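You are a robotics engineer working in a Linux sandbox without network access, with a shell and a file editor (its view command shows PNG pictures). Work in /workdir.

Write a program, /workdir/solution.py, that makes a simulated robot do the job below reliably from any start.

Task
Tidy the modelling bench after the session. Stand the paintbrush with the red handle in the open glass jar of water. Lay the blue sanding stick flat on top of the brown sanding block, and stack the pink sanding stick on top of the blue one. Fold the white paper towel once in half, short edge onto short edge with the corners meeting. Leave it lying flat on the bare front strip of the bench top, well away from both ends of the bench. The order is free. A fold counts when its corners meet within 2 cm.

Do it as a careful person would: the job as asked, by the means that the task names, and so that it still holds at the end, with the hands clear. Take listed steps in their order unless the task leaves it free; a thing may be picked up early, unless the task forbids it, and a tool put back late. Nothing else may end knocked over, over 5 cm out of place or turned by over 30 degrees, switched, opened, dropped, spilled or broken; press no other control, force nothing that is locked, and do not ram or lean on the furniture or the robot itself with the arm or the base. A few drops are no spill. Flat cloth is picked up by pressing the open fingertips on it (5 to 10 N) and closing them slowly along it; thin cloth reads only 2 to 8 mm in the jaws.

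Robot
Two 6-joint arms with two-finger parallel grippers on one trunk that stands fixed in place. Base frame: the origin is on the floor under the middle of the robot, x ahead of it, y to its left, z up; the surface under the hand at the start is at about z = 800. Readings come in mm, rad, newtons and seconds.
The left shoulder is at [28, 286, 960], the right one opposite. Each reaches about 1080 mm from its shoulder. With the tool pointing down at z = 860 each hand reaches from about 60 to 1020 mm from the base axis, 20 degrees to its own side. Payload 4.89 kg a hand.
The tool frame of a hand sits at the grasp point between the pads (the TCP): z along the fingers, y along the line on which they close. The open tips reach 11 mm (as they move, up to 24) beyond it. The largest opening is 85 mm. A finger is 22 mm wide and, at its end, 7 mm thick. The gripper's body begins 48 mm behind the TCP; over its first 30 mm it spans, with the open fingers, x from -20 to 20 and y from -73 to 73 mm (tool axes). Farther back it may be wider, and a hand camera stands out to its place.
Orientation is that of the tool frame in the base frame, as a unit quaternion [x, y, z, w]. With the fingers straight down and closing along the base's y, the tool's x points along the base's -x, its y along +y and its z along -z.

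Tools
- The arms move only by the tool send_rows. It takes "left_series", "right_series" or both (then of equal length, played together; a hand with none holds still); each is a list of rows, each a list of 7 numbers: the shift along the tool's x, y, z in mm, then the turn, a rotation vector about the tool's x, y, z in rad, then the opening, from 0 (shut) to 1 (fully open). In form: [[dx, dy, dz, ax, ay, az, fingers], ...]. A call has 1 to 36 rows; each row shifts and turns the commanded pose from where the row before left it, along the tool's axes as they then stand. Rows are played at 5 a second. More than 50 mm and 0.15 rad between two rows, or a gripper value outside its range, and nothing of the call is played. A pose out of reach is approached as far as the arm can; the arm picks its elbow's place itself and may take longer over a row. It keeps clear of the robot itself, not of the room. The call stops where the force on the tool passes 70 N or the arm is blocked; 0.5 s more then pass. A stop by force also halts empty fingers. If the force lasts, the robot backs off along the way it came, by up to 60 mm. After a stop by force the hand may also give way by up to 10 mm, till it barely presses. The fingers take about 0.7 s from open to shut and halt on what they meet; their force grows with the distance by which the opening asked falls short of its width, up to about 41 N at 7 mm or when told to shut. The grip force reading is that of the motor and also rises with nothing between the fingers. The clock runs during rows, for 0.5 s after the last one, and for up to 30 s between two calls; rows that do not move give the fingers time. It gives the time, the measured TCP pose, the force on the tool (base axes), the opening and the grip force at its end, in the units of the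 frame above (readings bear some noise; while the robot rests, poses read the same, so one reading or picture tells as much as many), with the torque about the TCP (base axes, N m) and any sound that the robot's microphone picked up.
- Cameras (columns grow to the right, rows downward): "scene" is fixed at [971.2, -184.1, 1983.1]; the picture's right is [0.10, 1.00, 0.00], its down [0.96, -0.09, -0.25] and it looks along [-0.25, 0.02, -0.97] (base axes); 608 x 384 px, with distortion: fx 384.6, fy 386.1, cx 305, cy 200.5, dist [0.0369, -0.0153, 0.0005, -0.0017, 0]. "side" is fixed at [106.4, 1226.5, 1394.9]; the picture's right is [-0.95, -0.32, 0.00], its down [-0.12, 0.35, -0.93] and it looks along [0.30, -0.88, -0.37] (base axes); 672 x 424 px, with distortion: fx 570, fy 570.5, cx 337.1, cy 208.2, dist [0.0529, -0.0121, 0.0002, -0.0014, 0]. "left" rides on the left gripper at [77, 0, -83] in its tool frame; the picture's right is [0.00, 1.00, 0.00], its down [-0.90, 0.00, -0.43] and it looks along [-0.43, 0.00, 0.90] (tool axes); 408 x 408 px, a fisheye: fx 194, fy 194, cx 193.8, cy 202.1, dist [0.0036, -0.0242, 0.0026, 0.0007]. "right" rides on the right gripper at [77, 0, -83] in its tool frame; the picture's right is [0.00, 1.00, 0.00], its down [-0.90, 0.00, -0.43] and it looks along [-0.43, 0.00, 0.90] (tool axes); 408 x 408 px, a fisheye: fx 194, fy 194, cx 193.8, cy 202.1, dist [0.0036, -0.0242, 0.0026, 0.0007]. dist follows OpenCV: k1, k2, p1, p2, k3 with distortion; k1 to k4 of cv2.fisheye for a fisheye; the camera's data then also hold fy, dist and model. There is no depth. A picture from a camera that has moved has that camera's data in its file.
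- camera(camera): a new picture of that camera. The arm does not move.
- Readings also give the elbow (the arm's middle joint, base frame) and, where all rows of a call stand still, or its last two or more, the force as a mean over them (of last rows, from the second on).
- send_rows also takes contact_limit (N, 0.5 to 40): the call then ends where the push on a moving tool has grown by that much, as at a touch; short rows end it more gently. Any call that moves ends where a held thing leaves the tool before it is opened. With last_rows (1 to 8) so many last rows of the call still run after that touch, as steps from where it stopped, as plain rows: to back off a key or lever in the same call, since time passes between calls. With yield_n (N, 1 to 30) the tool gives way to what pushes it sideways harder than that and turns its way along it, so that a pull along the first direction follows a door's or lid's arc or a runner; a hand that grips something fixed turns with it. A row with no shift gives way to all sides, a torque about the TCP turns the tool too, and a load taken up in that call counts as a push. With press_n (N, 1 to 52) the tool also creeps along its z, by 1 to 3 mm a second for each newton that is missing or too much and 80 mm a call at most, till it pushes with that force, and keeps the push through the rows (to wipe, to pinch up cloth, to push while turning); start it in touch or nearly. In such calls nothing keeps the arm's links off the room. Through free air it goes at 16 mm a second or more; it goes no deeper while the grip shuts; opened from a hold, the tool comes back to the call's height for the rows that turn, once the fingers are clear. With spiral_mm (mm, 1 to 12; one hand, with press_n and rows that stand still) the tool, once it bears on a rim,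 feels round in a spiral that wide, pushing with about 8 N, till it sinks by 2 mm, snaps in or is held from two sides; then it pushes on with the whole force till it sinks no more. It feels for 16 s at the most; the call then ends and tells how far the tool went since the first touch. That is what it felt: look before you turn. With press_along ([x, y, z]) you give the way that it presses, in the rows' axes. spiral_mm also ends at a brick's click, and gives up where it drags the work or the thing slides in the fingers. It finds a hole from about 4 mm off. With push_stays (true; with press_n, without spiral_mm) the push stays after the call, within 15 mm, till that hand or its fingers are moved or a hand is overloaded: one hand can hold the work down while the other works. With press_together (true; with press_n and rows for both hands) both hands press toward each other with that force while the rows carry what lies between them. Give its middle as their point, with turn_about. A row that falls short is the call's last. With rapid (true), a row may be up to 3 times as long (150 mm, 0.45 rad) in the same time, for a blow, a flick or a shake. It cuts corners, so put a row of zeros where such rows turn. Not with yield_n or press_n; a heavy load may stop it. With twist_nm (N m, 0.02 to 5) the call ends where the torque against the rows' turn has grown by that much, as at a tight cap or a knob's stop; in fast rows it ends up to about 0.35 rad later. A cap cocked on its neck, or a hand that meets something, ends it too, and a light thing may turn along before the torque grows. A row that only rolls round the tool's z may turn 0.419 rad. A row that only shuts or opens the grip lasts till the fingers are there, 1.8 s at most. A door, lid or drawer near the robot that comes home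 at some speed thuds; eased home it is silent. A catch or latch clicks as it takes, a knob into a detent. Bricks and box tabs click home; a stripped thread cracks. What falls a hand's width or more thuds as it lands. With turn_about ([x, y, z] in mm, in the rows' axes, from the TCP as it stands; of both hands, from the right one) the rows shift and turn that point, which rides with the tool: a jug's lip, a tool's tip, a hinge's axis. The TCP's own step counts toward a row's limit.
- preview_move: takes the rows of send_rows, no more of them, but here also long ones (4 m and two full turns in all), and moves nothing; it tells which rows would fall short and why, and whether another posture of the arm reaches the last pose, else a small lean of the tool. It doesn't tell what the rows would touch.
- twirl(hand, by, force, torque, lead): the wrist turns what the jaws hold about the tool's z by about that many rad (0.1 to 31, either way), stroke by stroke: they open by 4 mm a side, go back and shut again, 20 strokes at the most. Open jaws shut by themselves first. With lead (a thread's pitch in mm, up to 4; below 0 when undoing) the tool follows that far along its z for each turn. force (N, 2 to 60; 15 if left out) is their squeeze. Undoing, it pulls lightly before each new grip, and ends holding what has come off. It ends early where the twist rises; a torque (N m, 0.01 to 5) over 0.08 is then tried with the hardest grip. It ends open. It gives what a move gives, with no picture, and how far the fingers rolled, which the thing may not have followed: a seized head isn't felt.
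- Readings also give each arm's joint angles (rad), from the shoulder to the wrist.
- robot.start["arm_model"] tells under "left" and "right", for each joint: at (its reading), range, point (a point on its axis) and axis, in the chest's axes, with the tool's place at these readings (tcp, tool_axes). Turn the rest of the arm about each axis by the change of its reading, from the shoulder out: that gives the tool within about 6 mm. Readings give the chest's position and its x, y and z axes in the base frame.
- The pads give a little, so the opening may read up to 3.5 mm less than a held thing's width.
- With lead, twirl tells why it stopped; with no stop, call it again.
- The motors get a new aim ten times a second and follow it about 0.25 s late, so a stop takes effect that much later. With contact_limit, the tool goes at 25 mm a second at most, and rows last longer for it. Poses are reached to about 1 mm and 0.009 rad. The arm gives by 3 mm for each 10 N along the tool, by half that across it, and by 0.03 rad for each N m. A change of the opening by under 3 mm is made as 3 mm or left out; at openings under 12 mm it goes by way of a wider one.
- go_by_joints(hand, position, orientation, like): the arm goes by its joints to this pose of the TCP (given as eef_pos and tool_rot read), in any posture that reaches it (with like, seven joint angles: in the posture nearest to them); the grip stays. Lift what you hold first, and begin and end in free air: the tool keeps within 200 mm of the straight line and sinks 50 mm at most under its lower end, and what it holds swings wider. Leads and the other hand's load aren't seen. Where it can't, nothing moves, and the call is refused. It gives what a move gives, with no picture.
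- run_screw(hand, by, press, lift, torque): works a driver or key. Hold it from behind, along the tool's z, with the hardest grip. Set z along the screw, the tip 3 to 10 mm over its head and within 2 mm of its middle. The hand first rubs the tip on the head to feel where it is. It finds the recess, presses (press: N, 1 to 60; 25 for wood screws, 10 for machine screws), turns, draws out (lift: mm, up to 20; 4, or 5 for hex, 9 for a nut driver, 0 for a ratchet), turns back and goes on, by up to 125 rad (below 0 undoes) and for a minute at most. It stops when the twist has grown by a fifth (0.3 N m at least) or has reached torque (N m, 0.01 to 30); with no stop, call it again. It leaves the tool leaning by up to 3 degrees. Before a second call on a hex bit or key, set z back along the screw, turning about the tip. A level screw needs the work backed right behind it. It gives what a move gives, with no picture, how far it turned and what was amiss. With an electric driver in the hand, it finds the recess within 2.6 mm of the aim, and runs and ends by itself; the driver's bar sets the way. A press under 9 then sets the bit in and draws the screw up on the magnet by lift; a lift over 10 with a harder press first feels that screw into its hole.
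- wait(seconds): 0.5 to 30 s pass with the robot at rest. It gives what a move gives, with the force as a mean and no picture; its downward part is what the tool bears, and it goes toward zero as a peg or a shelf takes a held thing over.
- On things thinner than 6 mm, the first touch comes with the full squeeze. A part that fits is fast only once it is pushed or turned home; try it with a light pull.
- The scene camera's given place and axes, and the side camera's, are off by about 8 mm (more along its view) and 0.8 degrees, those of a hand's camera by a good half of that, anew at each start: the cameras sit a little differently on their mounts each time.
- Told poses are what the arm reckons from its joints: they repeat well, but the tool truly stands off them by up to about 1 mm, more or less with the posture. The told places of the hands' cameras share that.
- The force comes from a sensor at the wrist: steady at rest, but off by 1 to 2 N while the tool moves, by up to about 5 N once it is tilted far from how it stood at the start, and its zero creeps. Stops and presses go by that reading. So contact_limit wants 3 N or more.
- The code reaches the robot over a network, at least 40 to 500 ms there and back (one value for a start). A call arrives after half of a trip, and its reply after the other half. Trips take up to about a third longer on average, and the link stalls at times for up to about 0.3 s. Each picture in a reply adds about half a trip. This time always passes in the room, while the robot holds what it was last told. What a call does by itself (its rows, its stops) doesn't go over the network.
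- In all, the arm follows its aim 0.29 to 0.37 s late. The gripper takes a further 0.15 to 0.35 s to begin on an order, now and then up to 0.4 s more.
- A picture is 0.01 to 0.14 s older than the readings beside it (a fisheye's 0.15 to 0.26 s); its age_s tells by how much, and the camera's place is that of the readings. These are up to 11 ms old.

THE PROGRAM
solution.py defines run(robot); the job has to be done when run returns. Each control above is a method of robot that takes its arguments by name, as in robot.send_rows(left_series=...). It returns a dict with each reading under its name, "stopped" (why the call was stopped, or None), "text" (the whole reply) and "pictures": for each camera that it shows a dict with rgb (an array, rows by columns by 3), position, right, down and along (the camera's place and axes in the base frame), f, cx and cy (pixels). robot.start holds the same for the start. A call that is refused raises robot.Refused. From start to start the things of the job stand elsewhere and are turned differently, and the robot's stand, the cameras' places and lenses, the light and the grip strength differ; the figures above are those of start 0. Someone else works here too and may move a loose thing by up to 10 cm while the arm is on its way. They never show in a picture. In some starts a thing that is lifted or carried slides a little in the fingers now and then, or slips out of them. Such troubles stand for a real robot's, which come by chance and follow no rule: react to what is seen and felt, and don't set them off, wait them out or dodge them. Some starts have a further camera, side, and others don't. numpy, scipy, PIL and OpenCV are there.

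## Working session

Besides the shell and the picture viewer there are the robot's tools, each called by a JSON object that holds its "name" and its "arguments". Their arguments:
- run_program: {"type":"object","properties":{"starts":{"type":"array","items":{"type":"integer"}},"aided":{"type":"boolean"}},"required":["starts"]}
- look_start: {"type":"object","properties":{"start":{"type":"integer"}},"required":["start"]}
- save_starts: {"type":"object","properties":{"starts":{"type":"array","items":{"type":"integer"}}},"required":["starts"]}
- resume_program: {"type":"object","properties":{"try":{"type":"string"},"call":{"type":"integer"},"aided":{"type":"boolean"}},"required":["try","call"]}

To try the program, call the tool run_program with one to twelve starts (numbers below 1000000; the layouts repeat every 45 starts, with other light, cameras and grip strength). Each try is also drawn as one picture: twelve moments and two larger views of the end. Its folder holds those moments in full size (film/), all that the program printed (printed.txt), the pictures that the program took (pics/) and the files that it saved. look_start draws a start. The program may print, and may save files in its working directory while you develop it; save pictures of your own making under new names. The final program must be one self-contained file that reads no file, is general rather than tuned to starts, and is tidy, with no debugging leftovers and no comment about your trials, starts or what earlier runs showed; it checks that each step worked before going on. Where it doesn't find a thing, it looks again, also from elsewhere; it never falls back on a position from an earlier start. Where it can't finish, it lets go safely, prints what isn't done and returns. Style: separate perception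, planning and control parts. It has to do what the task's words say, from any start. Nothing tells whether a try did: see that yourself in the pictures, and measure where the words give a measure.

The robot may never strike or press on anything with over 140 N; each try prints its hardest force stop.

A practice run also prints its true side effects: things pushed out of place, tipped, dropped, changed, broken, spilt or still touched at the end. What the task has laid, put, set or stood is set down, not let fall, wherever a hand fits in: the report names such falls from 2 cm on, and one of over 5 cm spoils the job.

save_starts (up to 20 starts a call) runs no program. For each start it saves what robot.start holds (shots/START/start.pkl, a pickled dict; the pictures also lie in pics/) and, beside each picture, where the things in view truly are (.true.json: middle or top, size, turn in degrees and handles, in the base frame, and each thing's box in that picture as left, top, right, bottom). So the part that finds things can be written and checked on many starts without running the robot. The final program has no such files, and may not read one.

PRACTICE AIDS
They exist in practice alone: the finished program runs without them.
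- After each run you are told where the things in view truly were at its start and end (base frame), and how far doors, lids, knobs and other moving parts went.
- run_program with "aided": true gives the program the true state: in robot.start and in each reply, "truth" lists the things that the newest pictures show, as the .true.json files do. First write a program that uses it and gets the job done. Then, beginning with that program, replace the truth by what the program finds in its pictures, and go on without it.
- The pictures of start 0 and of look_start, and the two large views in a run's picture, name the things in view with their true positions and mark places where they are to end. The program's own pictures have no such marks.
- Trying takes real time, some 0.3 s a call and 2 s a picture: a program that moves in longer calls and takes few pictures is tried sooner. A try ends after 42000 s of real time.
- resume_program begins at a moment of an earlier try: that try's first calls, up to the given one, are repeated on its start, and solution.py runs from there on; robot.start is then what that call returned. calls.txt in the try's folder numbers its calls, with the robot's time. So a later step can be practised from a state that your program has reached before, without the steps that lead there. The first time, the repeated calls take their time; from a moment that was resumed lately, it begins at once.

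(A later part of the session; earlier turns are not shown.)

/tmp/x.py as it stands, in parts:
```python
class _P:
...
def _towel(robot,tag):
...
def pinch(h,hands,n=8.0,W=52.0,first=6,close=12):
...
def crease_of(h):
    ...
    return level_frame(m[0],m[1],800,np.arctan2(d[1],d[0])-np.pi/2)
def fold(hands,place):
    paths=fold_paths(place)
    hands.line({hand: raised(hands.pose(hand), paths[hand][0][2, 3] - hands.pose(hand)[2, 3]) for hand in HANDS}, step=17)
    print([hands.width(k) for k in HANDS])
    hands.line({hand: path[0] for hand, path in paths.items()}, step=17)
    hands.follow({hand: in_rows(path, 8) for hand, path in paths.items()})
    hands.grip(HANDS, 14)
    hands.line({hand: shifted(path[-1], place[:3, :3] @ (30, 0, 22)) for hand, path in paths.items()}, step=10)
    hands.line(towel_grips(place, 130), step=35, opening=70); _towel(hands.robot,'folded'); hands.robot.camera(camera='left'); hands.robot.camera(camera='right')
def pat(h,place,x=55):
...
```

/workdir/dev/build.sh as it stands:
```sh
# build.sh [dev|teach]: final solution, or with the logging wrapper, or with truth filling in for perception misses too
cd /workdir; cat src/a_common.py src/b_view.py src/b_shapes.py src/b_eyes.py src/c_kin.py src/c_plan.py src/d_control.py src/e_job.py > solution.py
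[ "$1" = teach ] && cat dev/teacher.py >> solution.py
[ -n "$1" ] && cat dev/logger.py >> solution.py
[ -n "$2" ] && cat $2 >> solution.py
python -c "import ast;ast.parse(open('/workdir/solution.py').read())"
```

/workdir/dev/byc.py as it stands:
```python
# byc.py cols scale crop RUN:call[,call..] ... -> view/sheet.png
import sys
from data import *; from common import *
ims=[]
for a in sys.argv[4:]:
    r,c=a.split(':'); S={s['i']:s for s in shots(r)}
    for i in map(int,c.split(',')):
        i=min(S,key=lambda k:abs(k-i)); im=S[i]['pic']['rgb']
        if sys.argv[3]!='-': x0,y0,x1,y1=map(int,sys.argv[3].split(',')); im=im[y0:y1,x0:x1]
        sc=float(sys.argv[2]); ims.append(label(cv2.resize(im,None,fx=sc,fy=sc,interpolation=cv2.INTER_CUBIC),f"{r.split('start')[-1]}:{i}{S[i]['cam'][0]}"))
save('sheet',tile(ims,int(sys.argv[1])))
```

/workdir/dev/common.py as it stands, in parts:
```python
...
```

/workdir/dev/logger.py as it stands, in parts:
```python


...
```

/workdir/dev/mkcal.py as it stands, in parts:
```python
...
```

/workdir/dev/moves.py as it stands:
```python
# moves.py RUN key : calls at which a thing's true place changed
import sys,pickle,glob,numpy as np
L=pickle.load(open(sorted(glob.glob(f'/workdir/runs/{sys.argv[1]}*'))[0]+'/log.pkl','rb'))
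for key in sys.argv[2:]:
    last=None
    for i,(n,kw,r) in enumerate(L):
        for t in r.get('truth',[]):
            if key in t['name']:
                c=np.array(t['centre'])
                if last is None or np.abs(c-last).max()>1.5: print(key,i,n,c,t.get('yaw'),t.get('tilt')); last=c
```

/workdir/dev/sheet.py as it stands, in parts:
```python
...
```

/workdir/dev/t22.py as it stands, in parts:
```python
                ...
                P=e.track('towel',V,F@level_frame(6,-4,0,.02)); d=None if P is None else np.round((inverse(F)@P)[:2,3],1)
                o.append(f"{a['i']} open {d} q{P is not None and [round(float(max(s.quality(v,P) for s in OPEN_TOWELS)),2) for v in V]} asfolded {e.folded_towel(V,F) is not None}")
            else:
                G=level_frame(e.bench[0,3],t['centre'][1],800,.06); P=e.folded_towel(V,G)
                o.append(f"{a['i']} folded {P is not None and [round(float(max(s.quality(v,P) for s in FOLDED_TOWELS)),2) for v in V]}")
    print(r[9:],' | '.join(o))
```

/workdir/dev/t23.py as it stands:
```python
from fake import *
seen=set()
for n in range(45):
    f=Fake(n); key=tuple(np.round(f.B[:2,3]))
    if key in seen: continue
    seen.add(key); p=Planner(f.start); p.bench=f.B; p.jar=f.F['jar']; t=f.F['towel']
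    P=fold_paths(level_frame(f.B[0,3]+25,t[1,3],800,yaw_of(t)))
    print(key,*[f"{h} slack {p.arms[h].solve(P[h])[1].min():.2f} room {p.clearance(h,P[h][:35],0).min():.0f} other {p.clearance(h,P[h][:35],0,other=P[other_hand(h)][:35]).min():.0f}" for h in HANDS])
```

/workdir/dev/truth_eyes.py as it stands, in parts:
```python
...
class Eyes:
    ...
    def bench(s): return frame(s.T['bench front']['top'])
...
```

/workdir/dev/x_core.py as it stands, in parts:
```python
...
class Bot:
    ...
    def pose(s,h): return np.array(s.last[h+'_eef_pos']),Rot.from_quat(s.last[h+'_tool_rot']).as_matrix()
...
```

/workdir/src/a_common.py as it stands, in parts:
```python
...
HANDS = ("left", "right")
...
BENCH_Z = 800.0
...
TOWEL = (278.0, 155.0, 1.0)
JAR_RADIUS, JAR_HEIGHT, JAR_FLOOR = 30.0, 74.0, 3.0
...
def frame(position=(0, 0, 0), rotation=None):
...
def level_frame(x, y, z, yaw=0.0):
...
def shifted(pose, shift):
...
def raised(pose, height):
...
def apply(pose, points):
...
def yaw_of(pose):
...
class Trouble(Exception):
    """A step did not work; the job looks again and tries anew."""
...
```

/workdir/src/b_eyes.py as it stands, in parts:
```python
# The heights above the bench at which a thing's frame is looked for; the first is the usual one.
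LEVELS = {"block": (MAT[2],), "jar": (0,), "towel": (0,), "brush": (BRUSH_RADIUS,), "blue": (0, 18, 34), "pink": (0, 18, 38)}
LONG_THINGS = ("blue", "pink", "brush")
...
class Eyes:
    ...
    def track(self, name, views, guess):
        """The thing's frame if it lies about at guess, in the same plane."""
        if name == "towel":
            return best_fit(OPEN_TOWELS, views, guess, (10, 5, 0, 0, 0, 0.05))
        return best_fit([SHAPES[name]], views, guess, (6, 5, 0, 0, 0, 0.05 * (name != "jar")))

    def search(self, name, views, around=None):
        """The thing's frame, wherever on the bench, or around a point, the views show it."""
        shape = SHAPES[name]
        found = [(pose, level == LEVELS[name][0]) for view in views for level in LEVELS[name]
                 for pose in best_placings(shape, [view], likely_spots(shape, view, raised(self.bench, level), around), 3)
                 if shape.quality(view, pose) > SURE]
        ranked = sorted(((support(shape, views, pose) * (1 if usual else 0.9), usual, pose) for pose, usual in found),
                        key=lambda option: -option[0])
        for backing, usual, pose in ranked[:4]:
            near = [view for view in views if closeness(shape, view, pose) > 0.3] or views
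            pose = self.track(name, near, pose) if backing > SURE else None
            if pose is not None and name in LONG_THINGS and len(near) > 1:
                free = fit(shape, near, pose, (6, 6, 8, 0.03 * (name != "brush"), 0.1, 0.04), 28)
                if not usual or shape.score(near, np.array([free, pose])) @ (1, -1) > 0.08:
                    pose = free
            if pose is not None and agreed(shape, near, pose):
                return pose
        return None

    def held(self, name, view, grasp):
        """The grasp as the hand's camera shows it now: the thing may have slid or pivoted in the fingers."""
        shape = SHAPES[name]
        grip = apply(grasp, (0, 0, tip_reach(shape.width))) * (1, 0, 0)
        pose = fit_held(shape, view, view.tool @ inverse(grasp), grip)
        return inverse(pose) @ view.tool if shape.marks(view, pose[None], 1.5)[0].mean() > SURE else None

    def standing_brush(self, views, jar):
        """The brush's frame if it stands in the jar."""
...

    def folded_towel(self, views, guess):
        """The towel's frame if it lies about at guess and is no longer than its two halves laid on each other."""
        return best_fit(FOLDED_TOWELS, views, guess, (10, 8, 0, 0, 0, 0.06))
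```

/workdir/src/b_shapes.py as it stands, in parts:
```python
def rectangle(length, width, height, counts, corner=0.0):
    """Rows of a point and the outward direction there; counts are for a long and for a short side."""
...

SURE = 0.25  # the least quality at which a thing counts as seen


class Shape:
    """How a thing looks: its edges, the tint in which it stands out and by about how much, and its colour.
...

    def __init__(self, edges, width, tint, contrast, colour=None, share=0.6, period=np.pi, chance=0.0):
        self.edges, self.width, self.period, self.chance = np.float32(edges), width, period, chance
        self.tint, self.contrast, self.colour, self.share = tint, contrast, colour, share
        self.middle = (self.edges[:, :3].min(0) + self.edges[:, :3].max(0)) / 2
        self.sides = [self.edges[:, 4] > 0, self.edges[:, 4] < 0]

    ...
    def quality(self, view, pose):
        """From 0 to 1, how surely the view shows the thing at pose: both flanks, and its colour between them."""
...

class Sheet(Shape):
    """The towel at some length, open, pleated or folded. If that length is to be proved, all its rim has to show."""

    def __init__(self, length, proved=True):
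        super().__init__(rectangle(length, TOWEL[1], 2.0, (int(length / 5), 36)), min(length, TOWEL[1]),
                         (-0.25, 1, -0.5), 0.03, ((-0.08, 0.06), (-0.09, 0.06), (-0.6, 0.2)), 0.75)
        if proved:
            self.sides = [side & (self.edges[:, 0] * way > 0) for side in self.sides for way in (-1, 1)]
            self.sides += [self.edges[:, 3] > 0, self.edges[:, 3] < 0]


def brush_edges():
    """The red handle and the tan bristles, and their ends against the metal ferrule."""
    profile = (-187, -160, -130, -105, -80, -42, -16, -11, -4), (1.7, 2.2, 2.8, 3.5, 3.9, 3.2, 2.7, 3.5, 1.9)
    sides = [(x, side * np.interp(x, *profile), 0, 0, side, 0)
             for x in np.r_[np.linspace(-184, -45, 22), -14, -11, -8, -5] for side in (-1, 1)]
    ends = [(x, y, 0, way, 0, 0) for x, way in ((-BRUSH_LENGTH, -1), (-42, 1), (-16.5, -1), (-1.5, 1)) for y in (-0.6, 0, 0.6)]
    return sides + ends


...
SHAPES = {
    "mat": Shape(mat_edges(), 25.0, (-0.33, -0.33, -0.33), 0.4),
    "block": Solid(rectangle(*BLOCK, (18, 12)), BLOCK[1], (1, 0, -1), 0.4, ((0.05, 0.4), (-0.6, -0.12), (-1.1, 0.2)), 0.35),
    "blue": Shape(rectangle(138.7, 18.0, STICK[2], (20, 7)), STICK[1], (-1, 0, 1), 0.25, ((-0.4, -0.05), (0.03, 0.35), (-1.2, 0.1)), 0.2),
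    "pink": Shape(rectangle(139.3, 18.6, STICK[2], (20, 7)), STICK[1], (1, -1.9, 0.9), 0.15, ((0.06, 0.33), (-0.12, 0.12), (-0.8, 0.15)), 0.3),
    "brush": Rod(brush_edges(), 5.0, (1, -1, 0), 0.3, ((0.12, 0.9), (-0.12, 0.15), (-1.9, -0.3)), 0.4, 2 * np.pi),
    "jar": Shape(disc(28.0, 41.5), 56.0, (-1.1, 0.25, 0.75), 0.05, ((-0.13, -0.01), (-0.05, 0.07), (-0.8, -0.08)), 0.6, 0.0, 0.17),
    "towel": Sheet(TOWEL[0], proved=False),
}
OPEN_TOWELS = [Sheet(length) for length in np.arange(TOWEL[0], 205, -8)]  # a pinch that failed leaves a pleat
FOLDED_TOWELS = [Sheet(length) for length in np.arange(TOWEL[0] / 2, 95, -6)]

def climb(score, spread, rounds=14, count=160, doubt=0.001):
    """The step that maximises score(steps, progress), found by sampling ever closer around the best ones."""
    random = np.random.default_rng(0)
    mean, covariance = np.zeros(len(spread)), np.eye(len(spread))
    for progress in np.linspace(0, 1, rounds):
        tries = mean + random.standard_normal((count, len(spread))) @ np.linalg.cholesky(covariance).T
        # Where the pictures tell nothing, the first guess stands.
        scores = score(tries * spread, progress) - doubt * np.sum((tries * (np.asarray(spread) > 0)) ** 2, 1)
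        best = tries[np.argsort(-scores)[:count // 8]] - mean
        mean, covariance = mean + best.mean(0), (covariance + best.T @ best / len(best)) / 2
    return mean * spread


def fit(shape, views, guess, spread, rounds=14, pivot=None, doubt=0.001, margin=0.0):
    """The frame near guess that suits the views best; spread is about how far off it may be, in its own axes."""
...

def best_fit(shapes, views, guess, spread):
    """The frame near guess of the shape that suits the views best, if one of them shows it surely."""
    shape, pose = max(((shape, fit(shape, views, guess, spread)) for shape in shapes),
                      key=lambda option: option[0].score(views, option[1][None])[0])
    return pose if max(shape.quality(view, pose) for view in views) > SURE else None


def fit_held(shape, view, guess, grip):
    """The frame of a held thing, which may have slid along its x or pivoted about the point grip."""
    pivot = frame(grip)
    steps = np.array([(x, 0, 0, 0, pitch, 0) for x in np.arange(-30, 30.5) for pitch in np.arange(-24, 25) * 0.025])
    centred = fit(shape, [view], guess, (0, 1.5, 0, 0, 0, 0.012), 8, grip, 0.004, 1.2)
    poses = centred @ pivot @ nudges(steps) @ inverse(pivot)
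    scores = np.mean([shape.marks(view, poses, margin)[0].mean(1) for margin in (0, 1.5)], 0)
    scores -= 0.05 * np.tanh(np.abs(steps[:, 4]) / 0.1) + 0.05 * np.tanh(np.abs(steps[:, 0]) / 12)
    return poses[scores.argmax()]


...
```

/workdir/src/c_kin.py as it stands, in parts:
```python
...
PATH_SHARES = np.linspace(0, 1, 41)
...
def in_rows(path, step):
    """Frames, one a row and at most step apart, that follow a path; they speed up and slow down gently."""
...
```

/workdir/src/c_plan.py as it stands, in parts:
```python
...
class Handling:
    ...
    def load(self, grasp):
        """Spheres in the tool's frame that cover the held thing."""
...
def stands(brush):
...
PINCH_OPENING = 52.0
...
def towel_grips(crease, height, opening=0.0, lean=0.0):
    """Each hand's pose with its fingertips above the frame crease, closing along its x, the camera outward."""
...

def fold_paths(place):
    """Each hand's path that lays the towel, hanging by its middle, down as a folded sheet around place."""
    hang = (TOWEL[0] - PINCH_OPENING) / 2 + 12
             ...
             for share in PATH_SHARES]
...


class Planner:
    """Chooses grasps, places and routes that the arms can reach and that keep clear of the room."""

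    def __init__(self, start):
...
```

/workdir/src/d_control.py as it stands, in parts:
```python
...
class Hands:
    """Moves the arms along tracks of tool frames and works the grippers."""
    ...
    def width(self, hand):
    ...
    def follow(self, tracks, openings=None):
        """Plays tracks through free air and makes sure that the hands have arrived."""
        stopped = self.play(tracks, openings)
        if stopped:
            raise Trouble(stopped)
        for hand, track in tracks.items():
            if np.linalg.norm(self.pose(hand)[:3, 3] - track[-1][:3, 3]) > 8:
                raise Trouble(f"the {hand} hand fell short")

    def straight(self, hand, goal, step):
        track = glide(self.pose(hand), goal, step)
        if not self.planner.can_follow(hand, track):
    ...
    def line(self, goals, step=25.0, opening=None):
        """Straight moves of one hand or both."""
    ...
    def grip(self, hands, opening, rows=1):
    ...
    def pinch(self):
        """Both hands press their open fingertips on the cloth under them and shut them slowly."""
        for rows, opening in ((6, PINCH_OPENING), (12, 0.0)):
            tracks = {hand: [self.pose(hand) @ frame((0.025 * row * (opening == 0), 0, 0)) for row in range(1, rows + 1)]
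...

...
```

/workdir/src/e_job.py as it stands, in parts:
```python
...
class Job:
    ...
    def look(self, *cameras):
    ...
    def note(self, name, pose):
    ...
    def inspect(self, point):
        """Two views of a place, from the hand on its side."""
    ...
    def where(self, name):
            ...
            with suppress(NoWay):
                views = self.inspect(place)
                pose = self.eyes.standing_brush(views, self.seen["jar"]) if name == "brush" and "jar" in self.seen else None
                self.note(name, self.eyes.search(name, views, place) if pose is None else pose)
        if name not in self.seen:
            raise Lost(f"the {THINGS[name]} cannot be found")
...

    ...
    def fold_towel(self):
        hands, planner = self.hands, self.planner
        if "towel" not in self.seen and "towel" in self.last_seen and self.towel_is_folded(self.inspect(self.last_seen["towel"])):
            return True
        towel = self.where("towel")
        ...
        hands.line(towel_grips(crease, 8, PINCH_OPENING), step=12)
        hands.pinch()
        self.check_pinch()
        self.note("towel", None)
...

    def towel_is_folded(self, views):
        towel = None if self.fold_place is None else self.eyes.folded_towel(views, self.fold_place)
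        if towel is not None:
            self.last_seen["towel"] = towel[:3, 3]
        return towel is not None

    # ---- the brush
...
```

```bash
cd /workdir && cat > dev/tow.py <<'E'
import pickle,glob,sys,numpy as np
for d in sorted(sum((glob.glob(f'/workdir/runs/{a}*') for a in sys.argv[1:]),[])):
  L=pickle.load(open(d+'/log.pkl','rb'))
  for i,(n,kw,rep) in enumerate(L):
    if kw.get('press_n') and kw['left_series'][-1][6]==0:
        print(d[14:],i,rep['left_grip_width'],rep['right_grip_width'])
        for k in range(0,7):
            if i+k>=len(L): break
            r=L[i+k][2]; t=[t for t in r['truth'] if t['name']=='paper towel']
            if not t or 'right_eef_pos' not in r: continue
            t=t[0]; c=np.array(t['own_corners']); hx=np.array([r['right_eef_pos'][0],r['left_eef_pos'][0]])
            print(f"   hand {np.int32(r['right_eef_pos'])} near {np.int32(c[[0,3],0]-hx)}z{np.int32(c[[0,3],2]-800)} far {np.int32(c[[1,2],0]-hx)}z{np.int32(c[[1,2],2]-800)} top {t['top_z']}")
E
python dev/tow.py 016; cd dev; python sheet.py 016,015 4 1.5 80,80,330,330 '*left@-1' '*right@-1'
```

```text
016_start2 3 1.7 2.1
   hand [ 469 -111  824] near [-104  -97]z[3 3] far [97 99]z[1 0] top 817.0
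   hand [ 469 -111  945] near [-12 -14]z[20 20] far [21 35]z[24 29] top 938.0
   hand [ 318 -122  949] near [-10 -15]z[24 24] far [21 31]z[27 30] top 941.0
   hand [ 533 -109  826] near [-115 -117]z[3 3] far [-44 -42]z[1 0] top 821.0
   hand [ 533 -109  826] near [-116 -118]z[3 2] far [-44 -42]z[0 0] top 819.0
   hand [ 563 -106  848] near [-146 -145]z[3 2] far [-74 -70]z[0 0] top 812.0
```

View /workdir/view/sheet.png

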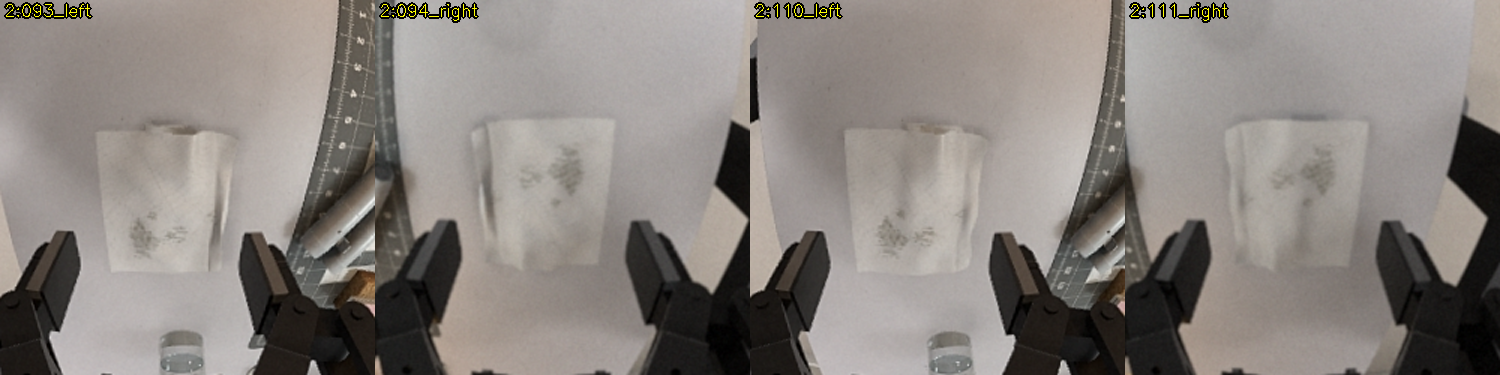

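```bash
cd /workdir && cat > dev/x3.py <<'E'
def hang(h,tag):
    t=[t for t in h.robot.camera(camera='scene')['truth'] if t['name']=='paper towel'][0]; c=np.array(t['own_corners'])
    tip=np.array([apply(h.pose(k),(0,0,24)) for k in('right','left')])
    print(tag,'near',np.int32(c[[0,3],0]-tip[:,0]),np.int32(c[[0,3],2]-tip[:,2]),'far',np.int32(c[[1,2],0]-tip[:,0]),np.int32(c[[1,2],2]-tip[:,2]),'z',np.int32(c[:,2]-800))
def run(robot):
    h=Hands(robot,_P()); h.asked=dict.fromkeys(HANDS,0.0); crease=crease_of(h)
    pinch(h,HANDS,first=8)
    place=level_frame(470,crease[1,3],800,yaw_of(crease))
    h.line(towel_grips(crease,125),step=17); hang(h,0)
    for lean in(.35,.7,.9):
        h.line(towel_grips(place@frame((-130,0,0)),125,lean=lean),step=17); hang(h,lean)
    h.line(towel_grips(place@frame((-130,0,0)),125,lean=.7),step=17)
    for s in(.2,.4,.6,1):
        g=towel_grips(place@frame((174*s-130,0,0)),125-117*s,lean=.7); h.line(g,step=8); hang(h,s)
    h.grip(HANDS, 14)
    h.line({k: shifted(g[k], place[:3, :3] @ (30, 0, 22)) for k in HANDS}, step=10)
    h.line(towel_grips(place, 130), step=35, opening=70); _towel(robot,'folded'); robot.camera(camera='left'); robot.camera(camera='right')
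E
cat dev/x_base.py dev/x3.py dev/logger.py > /tmp/x.py; sh dev/build.sh "" /tmp/x.py
```

```text
(no output)
```

{"name": "resume_program", "arguments": {"try": "012_start2", "call": 60, "aided": true}}

```text
start 2: the program ran to its end; ended at 204 s after 27 calls; force stops 0; side effects: none; picture: runs/017_start2/film.png
truly, at the start (base frame, mm): wide brush middle [471.0, -525.0, 804.0], turned 105.0 degrees; rinse jar middle [505.0, -261.0, 837.0], turned 9.0 degrees; medium sanding stick middle [540.0, 305.0, 804.0], turned -174.0 degrees; coarse sanding block middle [769.0, -172.0, 817.0], turned -15.0 degrees; fine sanding stick middle [336.0, 405.0, 804.0], turned 120.0 degrees; paper towel middle [470.0, -50.0, 801.0], its own corners [[336.0, -136.0, 803.0], [614.0, -119.0, 804.0], [605.0, 36.0, 800.0], [326.0, 19.0, 803.0]], 100% lying open; bench front top [445.0, -100.0, 800.0], turned -90.0 degrees; display base middle [680.0, -375.0, 810.0], turned -90.0 degrees; round brush middle [701.0, -494.0, 804.0], turned 4.0 degrees; fine brush middle [710.0, -527.0, 804.0], turned 7.0 degrees; booth light switch middle [703.0, -614.0, 831.0], turned to -13.0 degrees (shut -13.0, open 13.0); thinner cap middle [985.0, -455.0, 918.0], turned -80.0 degrees; cement brush cap middle [975.0, -375.0, 831.0], turned -98.0 degrees; twin booster model middle [703.0, -4.0, 818.0], turned -126.0 degrees
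truly, at the end (base frame, mm): wide brush middle [471.0, -525.0, 804.0], turned 105.0 degrees; rinse jar middle [505.0, -261.0, 837.0], turned 9.0 degrees; medium sanding stick middle [770.0, -173.0, 836.0], turned -15.0 degrees; coarse sanding block middle [770.0, -172.0, 817.0], turned -15.0 degrees; fine sanding stick middle [769.0, -172.0, 844.0], turned 165.0 degrees; paper towel middle [476.0, -50.0, 802.0], its own corners [[416.0, -132.0, 804.0], [420.0, -129.0, 800.0], [411.0, 26.0, 800.0], [409.0, 23.0, 804.0]], 44% lying open; bench front top [445.0, -100.0, 800.0], turned -90.0 degrees; twin booster model middle [703.0, -4.0, 818.0], turned -126.0 degrees; curled sandpaper middle [760.0, -27.0, 804.0], its own corners [[760.0, 2.0, 802.0], [734.0, -38.0, 802.0], [761.0, -56.0, 802.0], [787.0, -15.0, 802.0]], 100% lying open; cutting mat middle [772.0, -49.0, 801.0], turned -90.0 degrees; display base middle [680.0, -375.0, 810.0], turned -90.0 degrees; black clamp handle middle [725.0, 255.0, 807.0], turned to -0.0 degrees (shut 0.0, open 40.0); unpainted model wing middle [650.0, 325.0, 802.0], turned -95.0 degrees; spring clamp middle [737.0, 267.0, 807.0], turned -52.0 degrees; flat sandpaper middle [756.0, 251.0, 800.0], its own corners [[729.0, 266.0, 800.0], [751.0, 221.0, 800.0], [782.0, 236.0, 800.0], [760.0, 281.0, 800.0]], 100% lying open; water cup middle [867.0, -60.0, 821.0], turned -90.0 degrees
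truly, parts that move: booth light switch turns from -13 (shut) to 13 (open) degrees: -13 at the start, -13 to -13 on the way, -13 at the end; black clamp handle turns from 0 (shut) to 40 (open) degrees: -0 at the start, -0 to -0 on the way, -0 at the end
None 4.4 [(52.5, 0.7, 7.7), (52.7, 1.5, 7.6)]
at 52 [[343, -131, 803], [594, -116, 801], [581, 38, 802], [342, 23, 803]] 813.0 0.9
None 19.4 [(1.7, 44.8, 8.1), (1.7, 44.8, 7.4)]
at 0 [[365, -131, 803], [568, -122, 801], [561, 33, 800], [363, 24, 803]] 817.0 0.75
0 near [-10 -12] [-101 -101] far [ 7 -7] [-98 -99] z [20 23 23 21]
0.35 near [-11 -13] [-100 -101] far [ 12 -12] [-99 -99] z [24 25 25 23]
0.7 near [-13 -15] [-99 -99] far [  7 -14] [-100  -98] z [25 24 26 25]
0.9 near [-11 -18] [ -99 -101] far [  6 -17] [-100  -99] z [25 24 26 24]
0.2 near [-13 -15] [ -99 -100] far [  5 -14] [-100  -99] z [2 1 2 1]
0.4 near [-40 -45] [-76 -76] far [-35 -42] [-77 -77] z [1 0 0 1]
0.6 near [-73 -74] [-49 -51] far [-68 -71] [-53 -54] z [4 0 0 3]
1 near [-101 -101] [-4 -3] far [-98 -97] [-8 -7] z [4 0 0 4]
folded [[416, -132, 804], [420, -129, 800], [411, 26, 800], [409, 23, 804]] 811.0 0.44
real 792 cpu 1
```

```bash
cd /workdir && sed -n 58,68p runs/016_start2/calls.txt; python - <<'E'
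p='/workdir/src/c_plan.py'; s=open(p).read()
a=s.index("def fold_paths("); b=s.index("class Planner")
s=s[:a]+'''def fold_paths(place, hang):
    """Each hand's path that lays the towel, its halves hanging this far, down as a folded sheet around place.

    The ends are first dragged lightly over the bench until both trail, or one of them might roll under.
    """
    profile = (-185, -170, -35, 44), (hang + 12, hang + 1, hang - 16, 8)
    xs = np.interp(PATH_SHARES, (0, 1), (profile[0][0], profile[0][-1]))
    grips = [towel_grips(place @ frame((x, 0, 0)), np.interp(x, *profile), lean=0.7 * share) for x, share in zip(xs, PATH_SHARES)]
    return {hand: np.array([grip[hand] for grip in grips]) for hand in HANDS}


'''+s[b:]
open(p,'w').write(s)
p='/workdir/dev/x_base.py'; s=open(p).read()
s=s.replace("def fold(hands,place):\n    paths=fold_paths(place)","def fold(hands,place,hang):\n    paths=fold_paths(place,hang)")
open(p,'w').write(s)
E
cat > dev/x3.py <<'E'
def run(robot):
    h=Hands(robot,_P()); h.asked=dict.fromkeys(HANDS,0.0); crease=crease_of(h)
    place=level_frame(470,crease[1,3],800,yaw_of(crease)); fold(h,place,101); pat(h,place)
E
cat dev/x_base.py dev/x3.py dev/logger.py > /tmp/x.py; sh dev/build.sh "" /tmp/x.py; cd dev; sed -i 's/yaw_of(t)))/yaw_of(t)),115)/' t23.py; python t23.py | cut -c40-
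```

```text
58 125.8 s send_rows
59 128.4 s send_rows
60 150.0 s send_rows
61 154.4 s send_rows
62 154.5 s camera
63 163.0 s send_rows
64 163.2 s camera
65 166.0 s send_rows
66 169.0 s send_rows
67 176.4 s send_rows
68 177.8 s send_rows
left slack 0.78 room 68 other 3 right slack 0.77 room 68 other 3
 left slack 0.44 room 68 other 3 right slack 0.61 room 68 other 3
 left slack 0.72 room 68 other 3 right slack 0.56 room 67 other 3
left slack 0.60 room 68 other 3 right slack 0.46 room 68 other 3
 left slack 0.75 room 68 other 3 right slack 0.71 room 68 other 3
 left slack 0.68 room 68 other 3 right slack 0.46 room 68 other 3
left slack 0.75 room 68 other 3 right slack 0.72 room 68 other 3
left slack 0.63 room 68 other 3 right slack 0.59 room 68 other 3
 left slack 0.70 room 68 other 3 right slack 0.55 room 68 other 3
ft slack 0.49 room 68 other 3 right slack 0.65 room 60 other 3
```

{"name": "resume_program", "arguments": {"try": "016_start2", "call": 64, "aided": true}}

```text
start 2: the program ran to its end; ended at 211 s after 27 calls; force stops 0; side effects: none; picture: runs/018_start2/film.png
truly, at the start (base frame, mm): wide brush middle [471.0, -525.0, 804.0], turned 105.0 degrees; rinse jar middle [505.0, -261.0, 837.0], turned 9.0 degrees; medium sanding stick middle [540.0, 305.0, 804.0], turned -174.0 degrees; coarse sanding block middle [769.0, -172.0, 817.0], turned -15.0 degrees; fine sanding stick middle [336.0, 405.0, 804.0], turned 120.0 degrees; paper towel middle [470.0, -50.0, 801.0], its own corners [[336.0, -136.0, 803.0], [614.0, -119.0, 804.0], [605.0, 36.0, 800.0], [326.0, 19.0, 803.0]], 100% lying open; bench front top [445.0, -100.0, 800.0], turned -90.0 degrees; display base middle [680.0, -375.0, 810.0], turned -90.0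 degrees; round brush middle [701.0, -494.0, 804.0], turned 4.0 degrees; fine brush middle [710.0, -527.0, 804.0], turned 7.0 degrees; booth light switch middle [703.0, -614.0, 831.0], turned to -13.0 degrees (shut -13.0, open 13.0); thinner cap middle [985.0, -455.0, 918.0], turned -80.0 degrees; cement brush cap middle [975.0, -375.0, 831.0], turned -98.0 degrees; twin booster model middle [703.0, -4.0, 818.0], turned -126.0 degrees
truly, at the end (base frame, mm): wide brush middle [471.0, -525.0, 804.0], turned 105.0 degrees; rinse jar middle [505.0, -261.0, 837.0], turned 9.0 degrees; medium sanding stick middle [770.0, -173.0, 836.0], turned -15.0 degrees; coarse sanding block middle [770.0, -172.0, 817.0], turned -15.0 degrees; fine sanding stick middle [769.0, -172.0, 844.0], turned 165.0 degrees; paper towel middle [476.0, -50.0, 802.0], its own corners [[415.0, -132.0, 804.0], [419.0, -128.0, 800.0], [412.0, 27.0, 800.0], [409.0, 22.0, 804.0]], 45% lying open; bench front top [445.0, -100.0, 800.0], turned -90.0 degrees; twin booster model middle [703.0, -4.0, 818.0], turned -126.0 degrees; curled sandpaper middle [760.0, -27.0, 804.0], its own corners [[760.0, 2.0, 802.0], [734.0, -38.0, 802.0], [761.0, -56.0, 802.0], [787.0, -15.0, 802.0]], 100% lying open; cutting mat middle [772.0, -49.0, 801.0], turned -90.0 degrees; display base middle [680.0, -375.0, 810.0], turned -90.0 degrees; black clamp handle middle [725.0, 255.0, 807.0], turned to -0.0 degrees (shut 0.0, open 40.0); unpainted model wing middle [650.0, 325.0, 802.0], turned -95.0 degrees; spring clamp middle [737.0, 267.0, 807.0], turned -52.0 degrees; flat sandpaper middle [756.0, 251.0, 800.0], its own corners [[729.0, 266.0, 800.0], [751.0, 221.0, 800.0], [782.0, 236.0, 800.0], [760.0, 281.0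, 800.0]], 100% lying open; water cup middle [867.0, -60.0, 821.0], turned -90.0 degrees
truly, parts that move: booth light switch turns from -13 (shut) to 13 (open) degrees: -13 at the start, -13 to -13 on the way, -13 at the end; black clamp handle turns from 0 (shut) to 40 (open) degrees: -0 at the start, -0 to -0 on the way, -0 at the end
[1.7, 2.1]
folded [[415, -133, 804], [418, -128, 800], [412, 27, 800], [407, 22, 804]] 813.0 0.45
pressed [[415, -133, 804], [419, -128, 800], [412, 27, 800], [408, 22, 804]] 811.0 0.45
pat1 [[415, -132, 804], [418, -127, 800], [412, 27, 800], [408, 22, 804]] 812.0 0.45
pat41 [[415, -132, 804], [419, -128, 800], [412, 27, 800], [409, 22, 804]] 811.0 0.45
pat82 [[415, -132, 804], [419, -128, 800], [412, 27, 800], [409, 22, 804]] 811.0 0.45
real 474 cpu 1
```

```bash
cd /workdir && python - <<'E'
import pickle,numpy as np
L=pickle.load(open('runs/018_start2/log.pkl','rb'))
for n,kw,r in L[:5]:
    t=[t for t in r['truth'] if t['name']=='paper towel'][0]; c=np.array(t['own_corners']); hx=np.array([r['right_eef_pos'][0],r['left_eef_pos'][0]])
    print(f"hand {np.int32(r['right_eef_pos'])} near {np.int32(c[[0,3],0]-hx)}z{np.int32(c[[0,3],2]-800)} far {np.int32(c[[1,2],0]-hx)}z{np.int32(c[[1,2],2]-800)} top {t['top_z']}")
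E
```

```text
hand [ 469 -111  824] near [-104  -97]z[3 3] far [97 99]z[1 0] top 817.0
hand [ 469 -111  934] near [-12 -16]z[8 8] far [25 34]z[13 16] top 927.0
hand [ 289 -124  936] near [-11 -16]z[12 11] far [21 30]z[14 17] top 928.0
hand [ 527 -107  833] near [-114 -118]z[4 5] far [-110 -111]z[0 2] top 827.0
hand [ 533 -109  825] near [-117 -118]z[4 4] far [-114 -112]z[0 0] top 821.0
```

```bash
cd /workdir && python - <<'E'
p='/workdir/src/b_shapes.py'; s=open(p).read()
a=s.index("class Sheet(Shape):"); b=s.index("def brush_edges")
s=s[:a]+'''class Sheet(Shape):
    """The towel, open or folded; both halves of each flank have to show, and both ends."""

    def __init__(self, length, chance=0.0):
        super().__init__(rectangle(length, TOWEL[1], 2.0, (int(length / 5), 36)), min(length, TOWEL[1]),
                         (-0.25, 1, -0.5), 0.03, ((-0.08, 0.06), (-0.09, 0.06), (-0.6, 0.2)), 0.75)
        self.sides = [side & (self.edges[:, 0] * way > 0) for side in self.sides for way in (-1, 1)]
        self.sides += [self.edges[:, 3] > 0, self.edges[:, 3] < 0]


'''.replace(", chance=0.0","")+s[b:]
s=s.replace("Sheet(TOWEL[0], proved=False)","Sheet(TOWEL[0])")
s=s[:s.index("OPEN_TOWELS")]+s[s.index("\n\ndef climb"):]
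a=s.index("def best_fit("); b=s.index("def fit_held")
s=s[:a]+s[b:]
s=s.replace('''SURE = 0.25  # the least quality at which a thing counts as seen


''','')
open(p,'w').write(s)
p='/workdir/src/b_eyes.py'; s=open(p).read()
s='SURE = 0.25  # the least quality at which a thing counts as seen\n'+s
a=s.index('        if name == "towel":\n            return best_fit'); b=s.index("    def search(")
s=s[:a]+'''        shape = SHAPES[name]
        pose = fit(shape, views, guess, (6, 5, 0, 0, 0, 0.05 * (shape.period > 0)))
        return pose if max(shape.quality(view, pose) for view in views) > SURE else None

'''+s[b:]
s=s.replace('''        return best_fit(FOLDED_TOWELS, views, guess, (10, 8, 0, 0, 0, 0.06))
''','''        for shape in map(Sheet, TOWEL[0] / 2 - np.array((24, 18, 30, 12, 36, 6, 42))):  # the fold's shaded back hardly shows
            pose = fit(shape, views, guess, (10, 8, 0, 0, 0, 0.06))
            if max(shape.quality(view, pose) for view in views) > SURE * 0.7:
                return pose
        return None
''')
s=s.replace('"blue": (0, 18, 34), "pink": (0, 18, 38)','"blue": (0, 18, 32), "pink": (0, 18, 40)')
open(p,'w').write(s)

p='/workdir/src/d_control.py'; s=open(p).read()
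s=s.replace('''        """Both hands press their open fingertips on the cloth under them and shut them slowly."""
        for rows, opening in ((6, PINCH_OPENING), (12, 0.0)):''','''        """Both hands press their open fingertips on the cloth under them and shut them slowly; tells whether both hold it."""
        for rows, opening in ((8, PINCH_OPENING), (12, 0.0)):''').replace('''            if stopped:
                raise Trouble(stopped)

    def feel(''','''            if stopped:
                raise Trouble(stopped)
        return self.hold_cloth()

    def hold_cloth(self):
        return all(0.5 < self.width(hand) < 12 for hand in HANDS)

    def feel(''')
open(p,'w').write(s)

p='/workdir/src/e_job.py'; s=open(p).read()
a=s.index("        hands.pinch()\n"); b=s.index("    def towel_is_folded")
s=s[:a]+'''        # Each new pinch gathers more of the towel, so that less of it hangs.
        hang = next((hang for hang in (115, 101, 92) if hands.pinch()), None)
        if hang is None:
            raise Trouble("the fingers get no hold on the towel")
        self.note("towel", None)
        self.fold_place = level_frame(planner.bench[0, 3] + 25, crease[1, 3], BENCH_Z, yaw_of(crease))
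        self.lay_fold(fold_paths(self.fold_place, hang))
        hands.line(towel_grips(self.fold_place, 130), step=35, opening=70)
        return self.towel_is_folded(self.look(*HANDS))

    def lay_fold(self, paths):
        """Lifts the pinched towel, lays it down along the paths and draws the fingers off it."""
        hands = self.hands

        def at_height(z):
            return {hand: raised(hands.pose(hand), z - hands.pose(hand)[2, 3]) for hand in HANDS}

        try:
            hands.line(at_height(paths["left"][0][2, 3]), step=17)
            hands.line({hand: path[0] for hand, path in paths.items()}, step=17)
            if not hands.hold_cloth():
                raise Trouble("a hand has lost its hold on the towel")
            hands.follow({hand: in_rows(path, 8) for hand, path in paths.items()})
        except Trouble:
            hands.line(at_height(BENCH_Z + 40), step=10)
            raise
        hands.grip(HANDS, 14)
        hands.line({hand: shifted(path[-1], self.fold_place[:3, :3] @ (30, 0, 22)) for hand, path in paths.items()}, step=10)

'''+s[b:]
s=s.replace('''        if "towel" not in self.seen and "towel" in self.last_seen and self.towel_is_folded(self.inspect(self.last_seen["towel"])):
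''','''        if self.fold_place is not None and self.towel_is_folded(self.inspect(self.fold_place[:3, 3])):
''').replace('''        towel = None if self.fold_place is None else self.eyes.folded_towel(views, self.fold_place)
        if towel is not None:
            self.last_seen["towel"] = towel[:3, 3]
        return towel is not None
''','''        return self.eyes.folded_towel(views, self.fold_place) is not None
''')
s=s.replace('''                views = self.inspect(place)
                pose = self.eyes.standing_brush(views, self.seen["jar"]) if name == "brush" and "jar" in self.seen else None
                self.note(name, self.eyes.search(name, views, place) if pose is None else pose)
''','''                views = self.inspect(place)
                self.note(name, self.eyes.brush(views, place, self.planner.jar) if name == "brush" else self.eyes.search(name, views, place))
''')
open(p,'w').write(s)
p='/workdir/src/b_eyes.py'; s=open(p).read()
s=s.replace('''    def folded_towel(''','''    def brush(self, views, around, jar):
        """The brush's frame, standing in the jar or lying around a point; it cannot lie where the jar stands."""
        pose = self.standing_brush(views, jar)
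        if pose is None:
            pose = self.search("brush", views, around)
            if pose is not None and np.linalg.norm((apply(pose, SHAPES["brush"].edges[:, :3]) - jar[:3, 3])[:, :2], axis=1).min() < JAR_RADIUS - 5:
                return None
        return pose

    def folded_towel(''')
open(p,'w').write(s)
p='/workdir/dev/fake.py'; s=open(p).read()
s=s.replace("    def held(s","    def brush(s,v,a,j): return s.r.F['brush']\n    def held(s")
open(p,'w').write(s)
E
cd dev; python fake.py 0 2 28; sed -i 's/max(s.quality(v,P) for s in OPEN_TOWELS)/SHAPES["towel"].quality(v,P)/; s/max(s.quality(v,P) for s in FOLDED_TOWELS)/max(Sheet(L).quality(v,P) for L in range(97,135,6))/' t22.py; sed -i "s/SHAPES\[\"towel\"\]/SHAPES['towel']/" t22.py; python t22.py; (python t21.py 012_start0 012_start2 012_start28 > o0.txt 2>&1 &  python t21.py 012_start3 012_start5 012_start10 > o1.txt 2>&1; wait); cat o0.txt o1.txt | grep -i "survey\|false\|miss\|error\|pink"; cd ..; sh dev/build.sh teach
```

```text
0 1.7s sim 217s pics 50 blR piL piR brR The bench is tidy.
2 1.9s sim 177s pics 45 blR piR brR The bench is tidy.
28 1.7s sim 177s pics 45 blR piR brR The bench is tidy.
0 74 open [-0.8 -0.1] q[0.49, 0.56] asfolded False | 77 open [-0.1 -0.3] q[0.46, 0.46] asfolded False | 88 folded [0.32, 0.18] | 123 folded [0.38, 0.42] | 125 folded [0.35, 0.22]
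10 53 open [-1.8 -0.7] q[0.48, 0.42] asfolded True | 56 open [-1.  -0.8] q[0.28, 0.45] asfolded False | 67 folded [0.25, 0.49] | 102 folded [0.51, 0.53] | 104 folded [0.49, 0.53]
2 53 open [-1.5 -0.3] q[0.55, 0.54] asfolded False | 56 open [-0.9 -0.4] q[0.48, 0.39] asfolded False | 69 open None qFalse asfolded False | 71 open None qFalse asfolded False | 73 open None qFalse asfolded False | 77 open None qFalse asfolded False | 80 open None qFalse asfolded False | 91 folded [0.29, 0.13] | 126 folded [0.44, 0.47] | 128 folded [0.45, 0.03]
28 55 open [-0.2 -0.4] q[0.5, 0.48] asfolded False | 58 open [ 0.2 -0.4] q[0.41, 0.36] asfolded False | 69 folded [0.39, 0.46] | 104 folded [0.51, 0.47] | 106 folded [0.46, 0.0]
3 54 open [-2.2 -0.5] q[0.46, 0.45] asfolded False | 57 open [-1.2 -0.5] q[0.48, 0.26] asfolded False | 68 folded [0.37, 0.48] | 103 folded [0.47, 0.53] | 105 folded [0.53, 0.0]
5 54 open [-1.2 -0.1] q[0.52, 0.48] asfolded False | 57 open [-0.7 -0.1] q[0.45, 0.4] asfolded False | 68 folded [0.42, 0.48] | 103 folded [0.46, 0.54] | 105 folded [0.51, 0.37]
012_start0 survey blue 2.5 pink 2.9 block 0.9 jar 0.7 brush 2.5 towel 1.0 20s
   115 pink:1.1 block:0.2
   119 pink:2.1 block:0.2
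012_start2 survey blue 1.3 pink 1.4 block 2.2 jar 0.8 brush 3.6 towel 1.4 18s
   69 pink:1.5 towel:MISSED(d15)
   73 towel:MISSED(d15)
   118 pink:2.2 block:2.1
   122 pink:2.1 block:2.3
012_start28 survey blue 1.5 pink 1.2 block 1.4 jar 1.4 brush 1.2 towel 1.0 19s
   96 pink:1.1 block:0.4
   100 pink:1.1 block:0.6
012_start3 survey blue 2.7 pink 2.3 block 1.9 jar 2.0 brush 2.9 towel 2.3 19s
   95 pink:3.4 block:2.5
   99 pink:3.6 block:2.4
   103 pink:7.9
012_start5 survey blue 1.5 pink 1.3 block 1.0 jar 0.9 brush 2.4 towel 1.4 19s
   95 pink:2.2 block:1.7
   99 pink:2.5 block:1.9
012_start10 survey blue 2.3 pink 1.7 block 1.8 jar 1.1 brush 2.9 towel 2.5 20s
   94 pink:1.6 block:2.1
   98 pink:1.3 block:1.8
```

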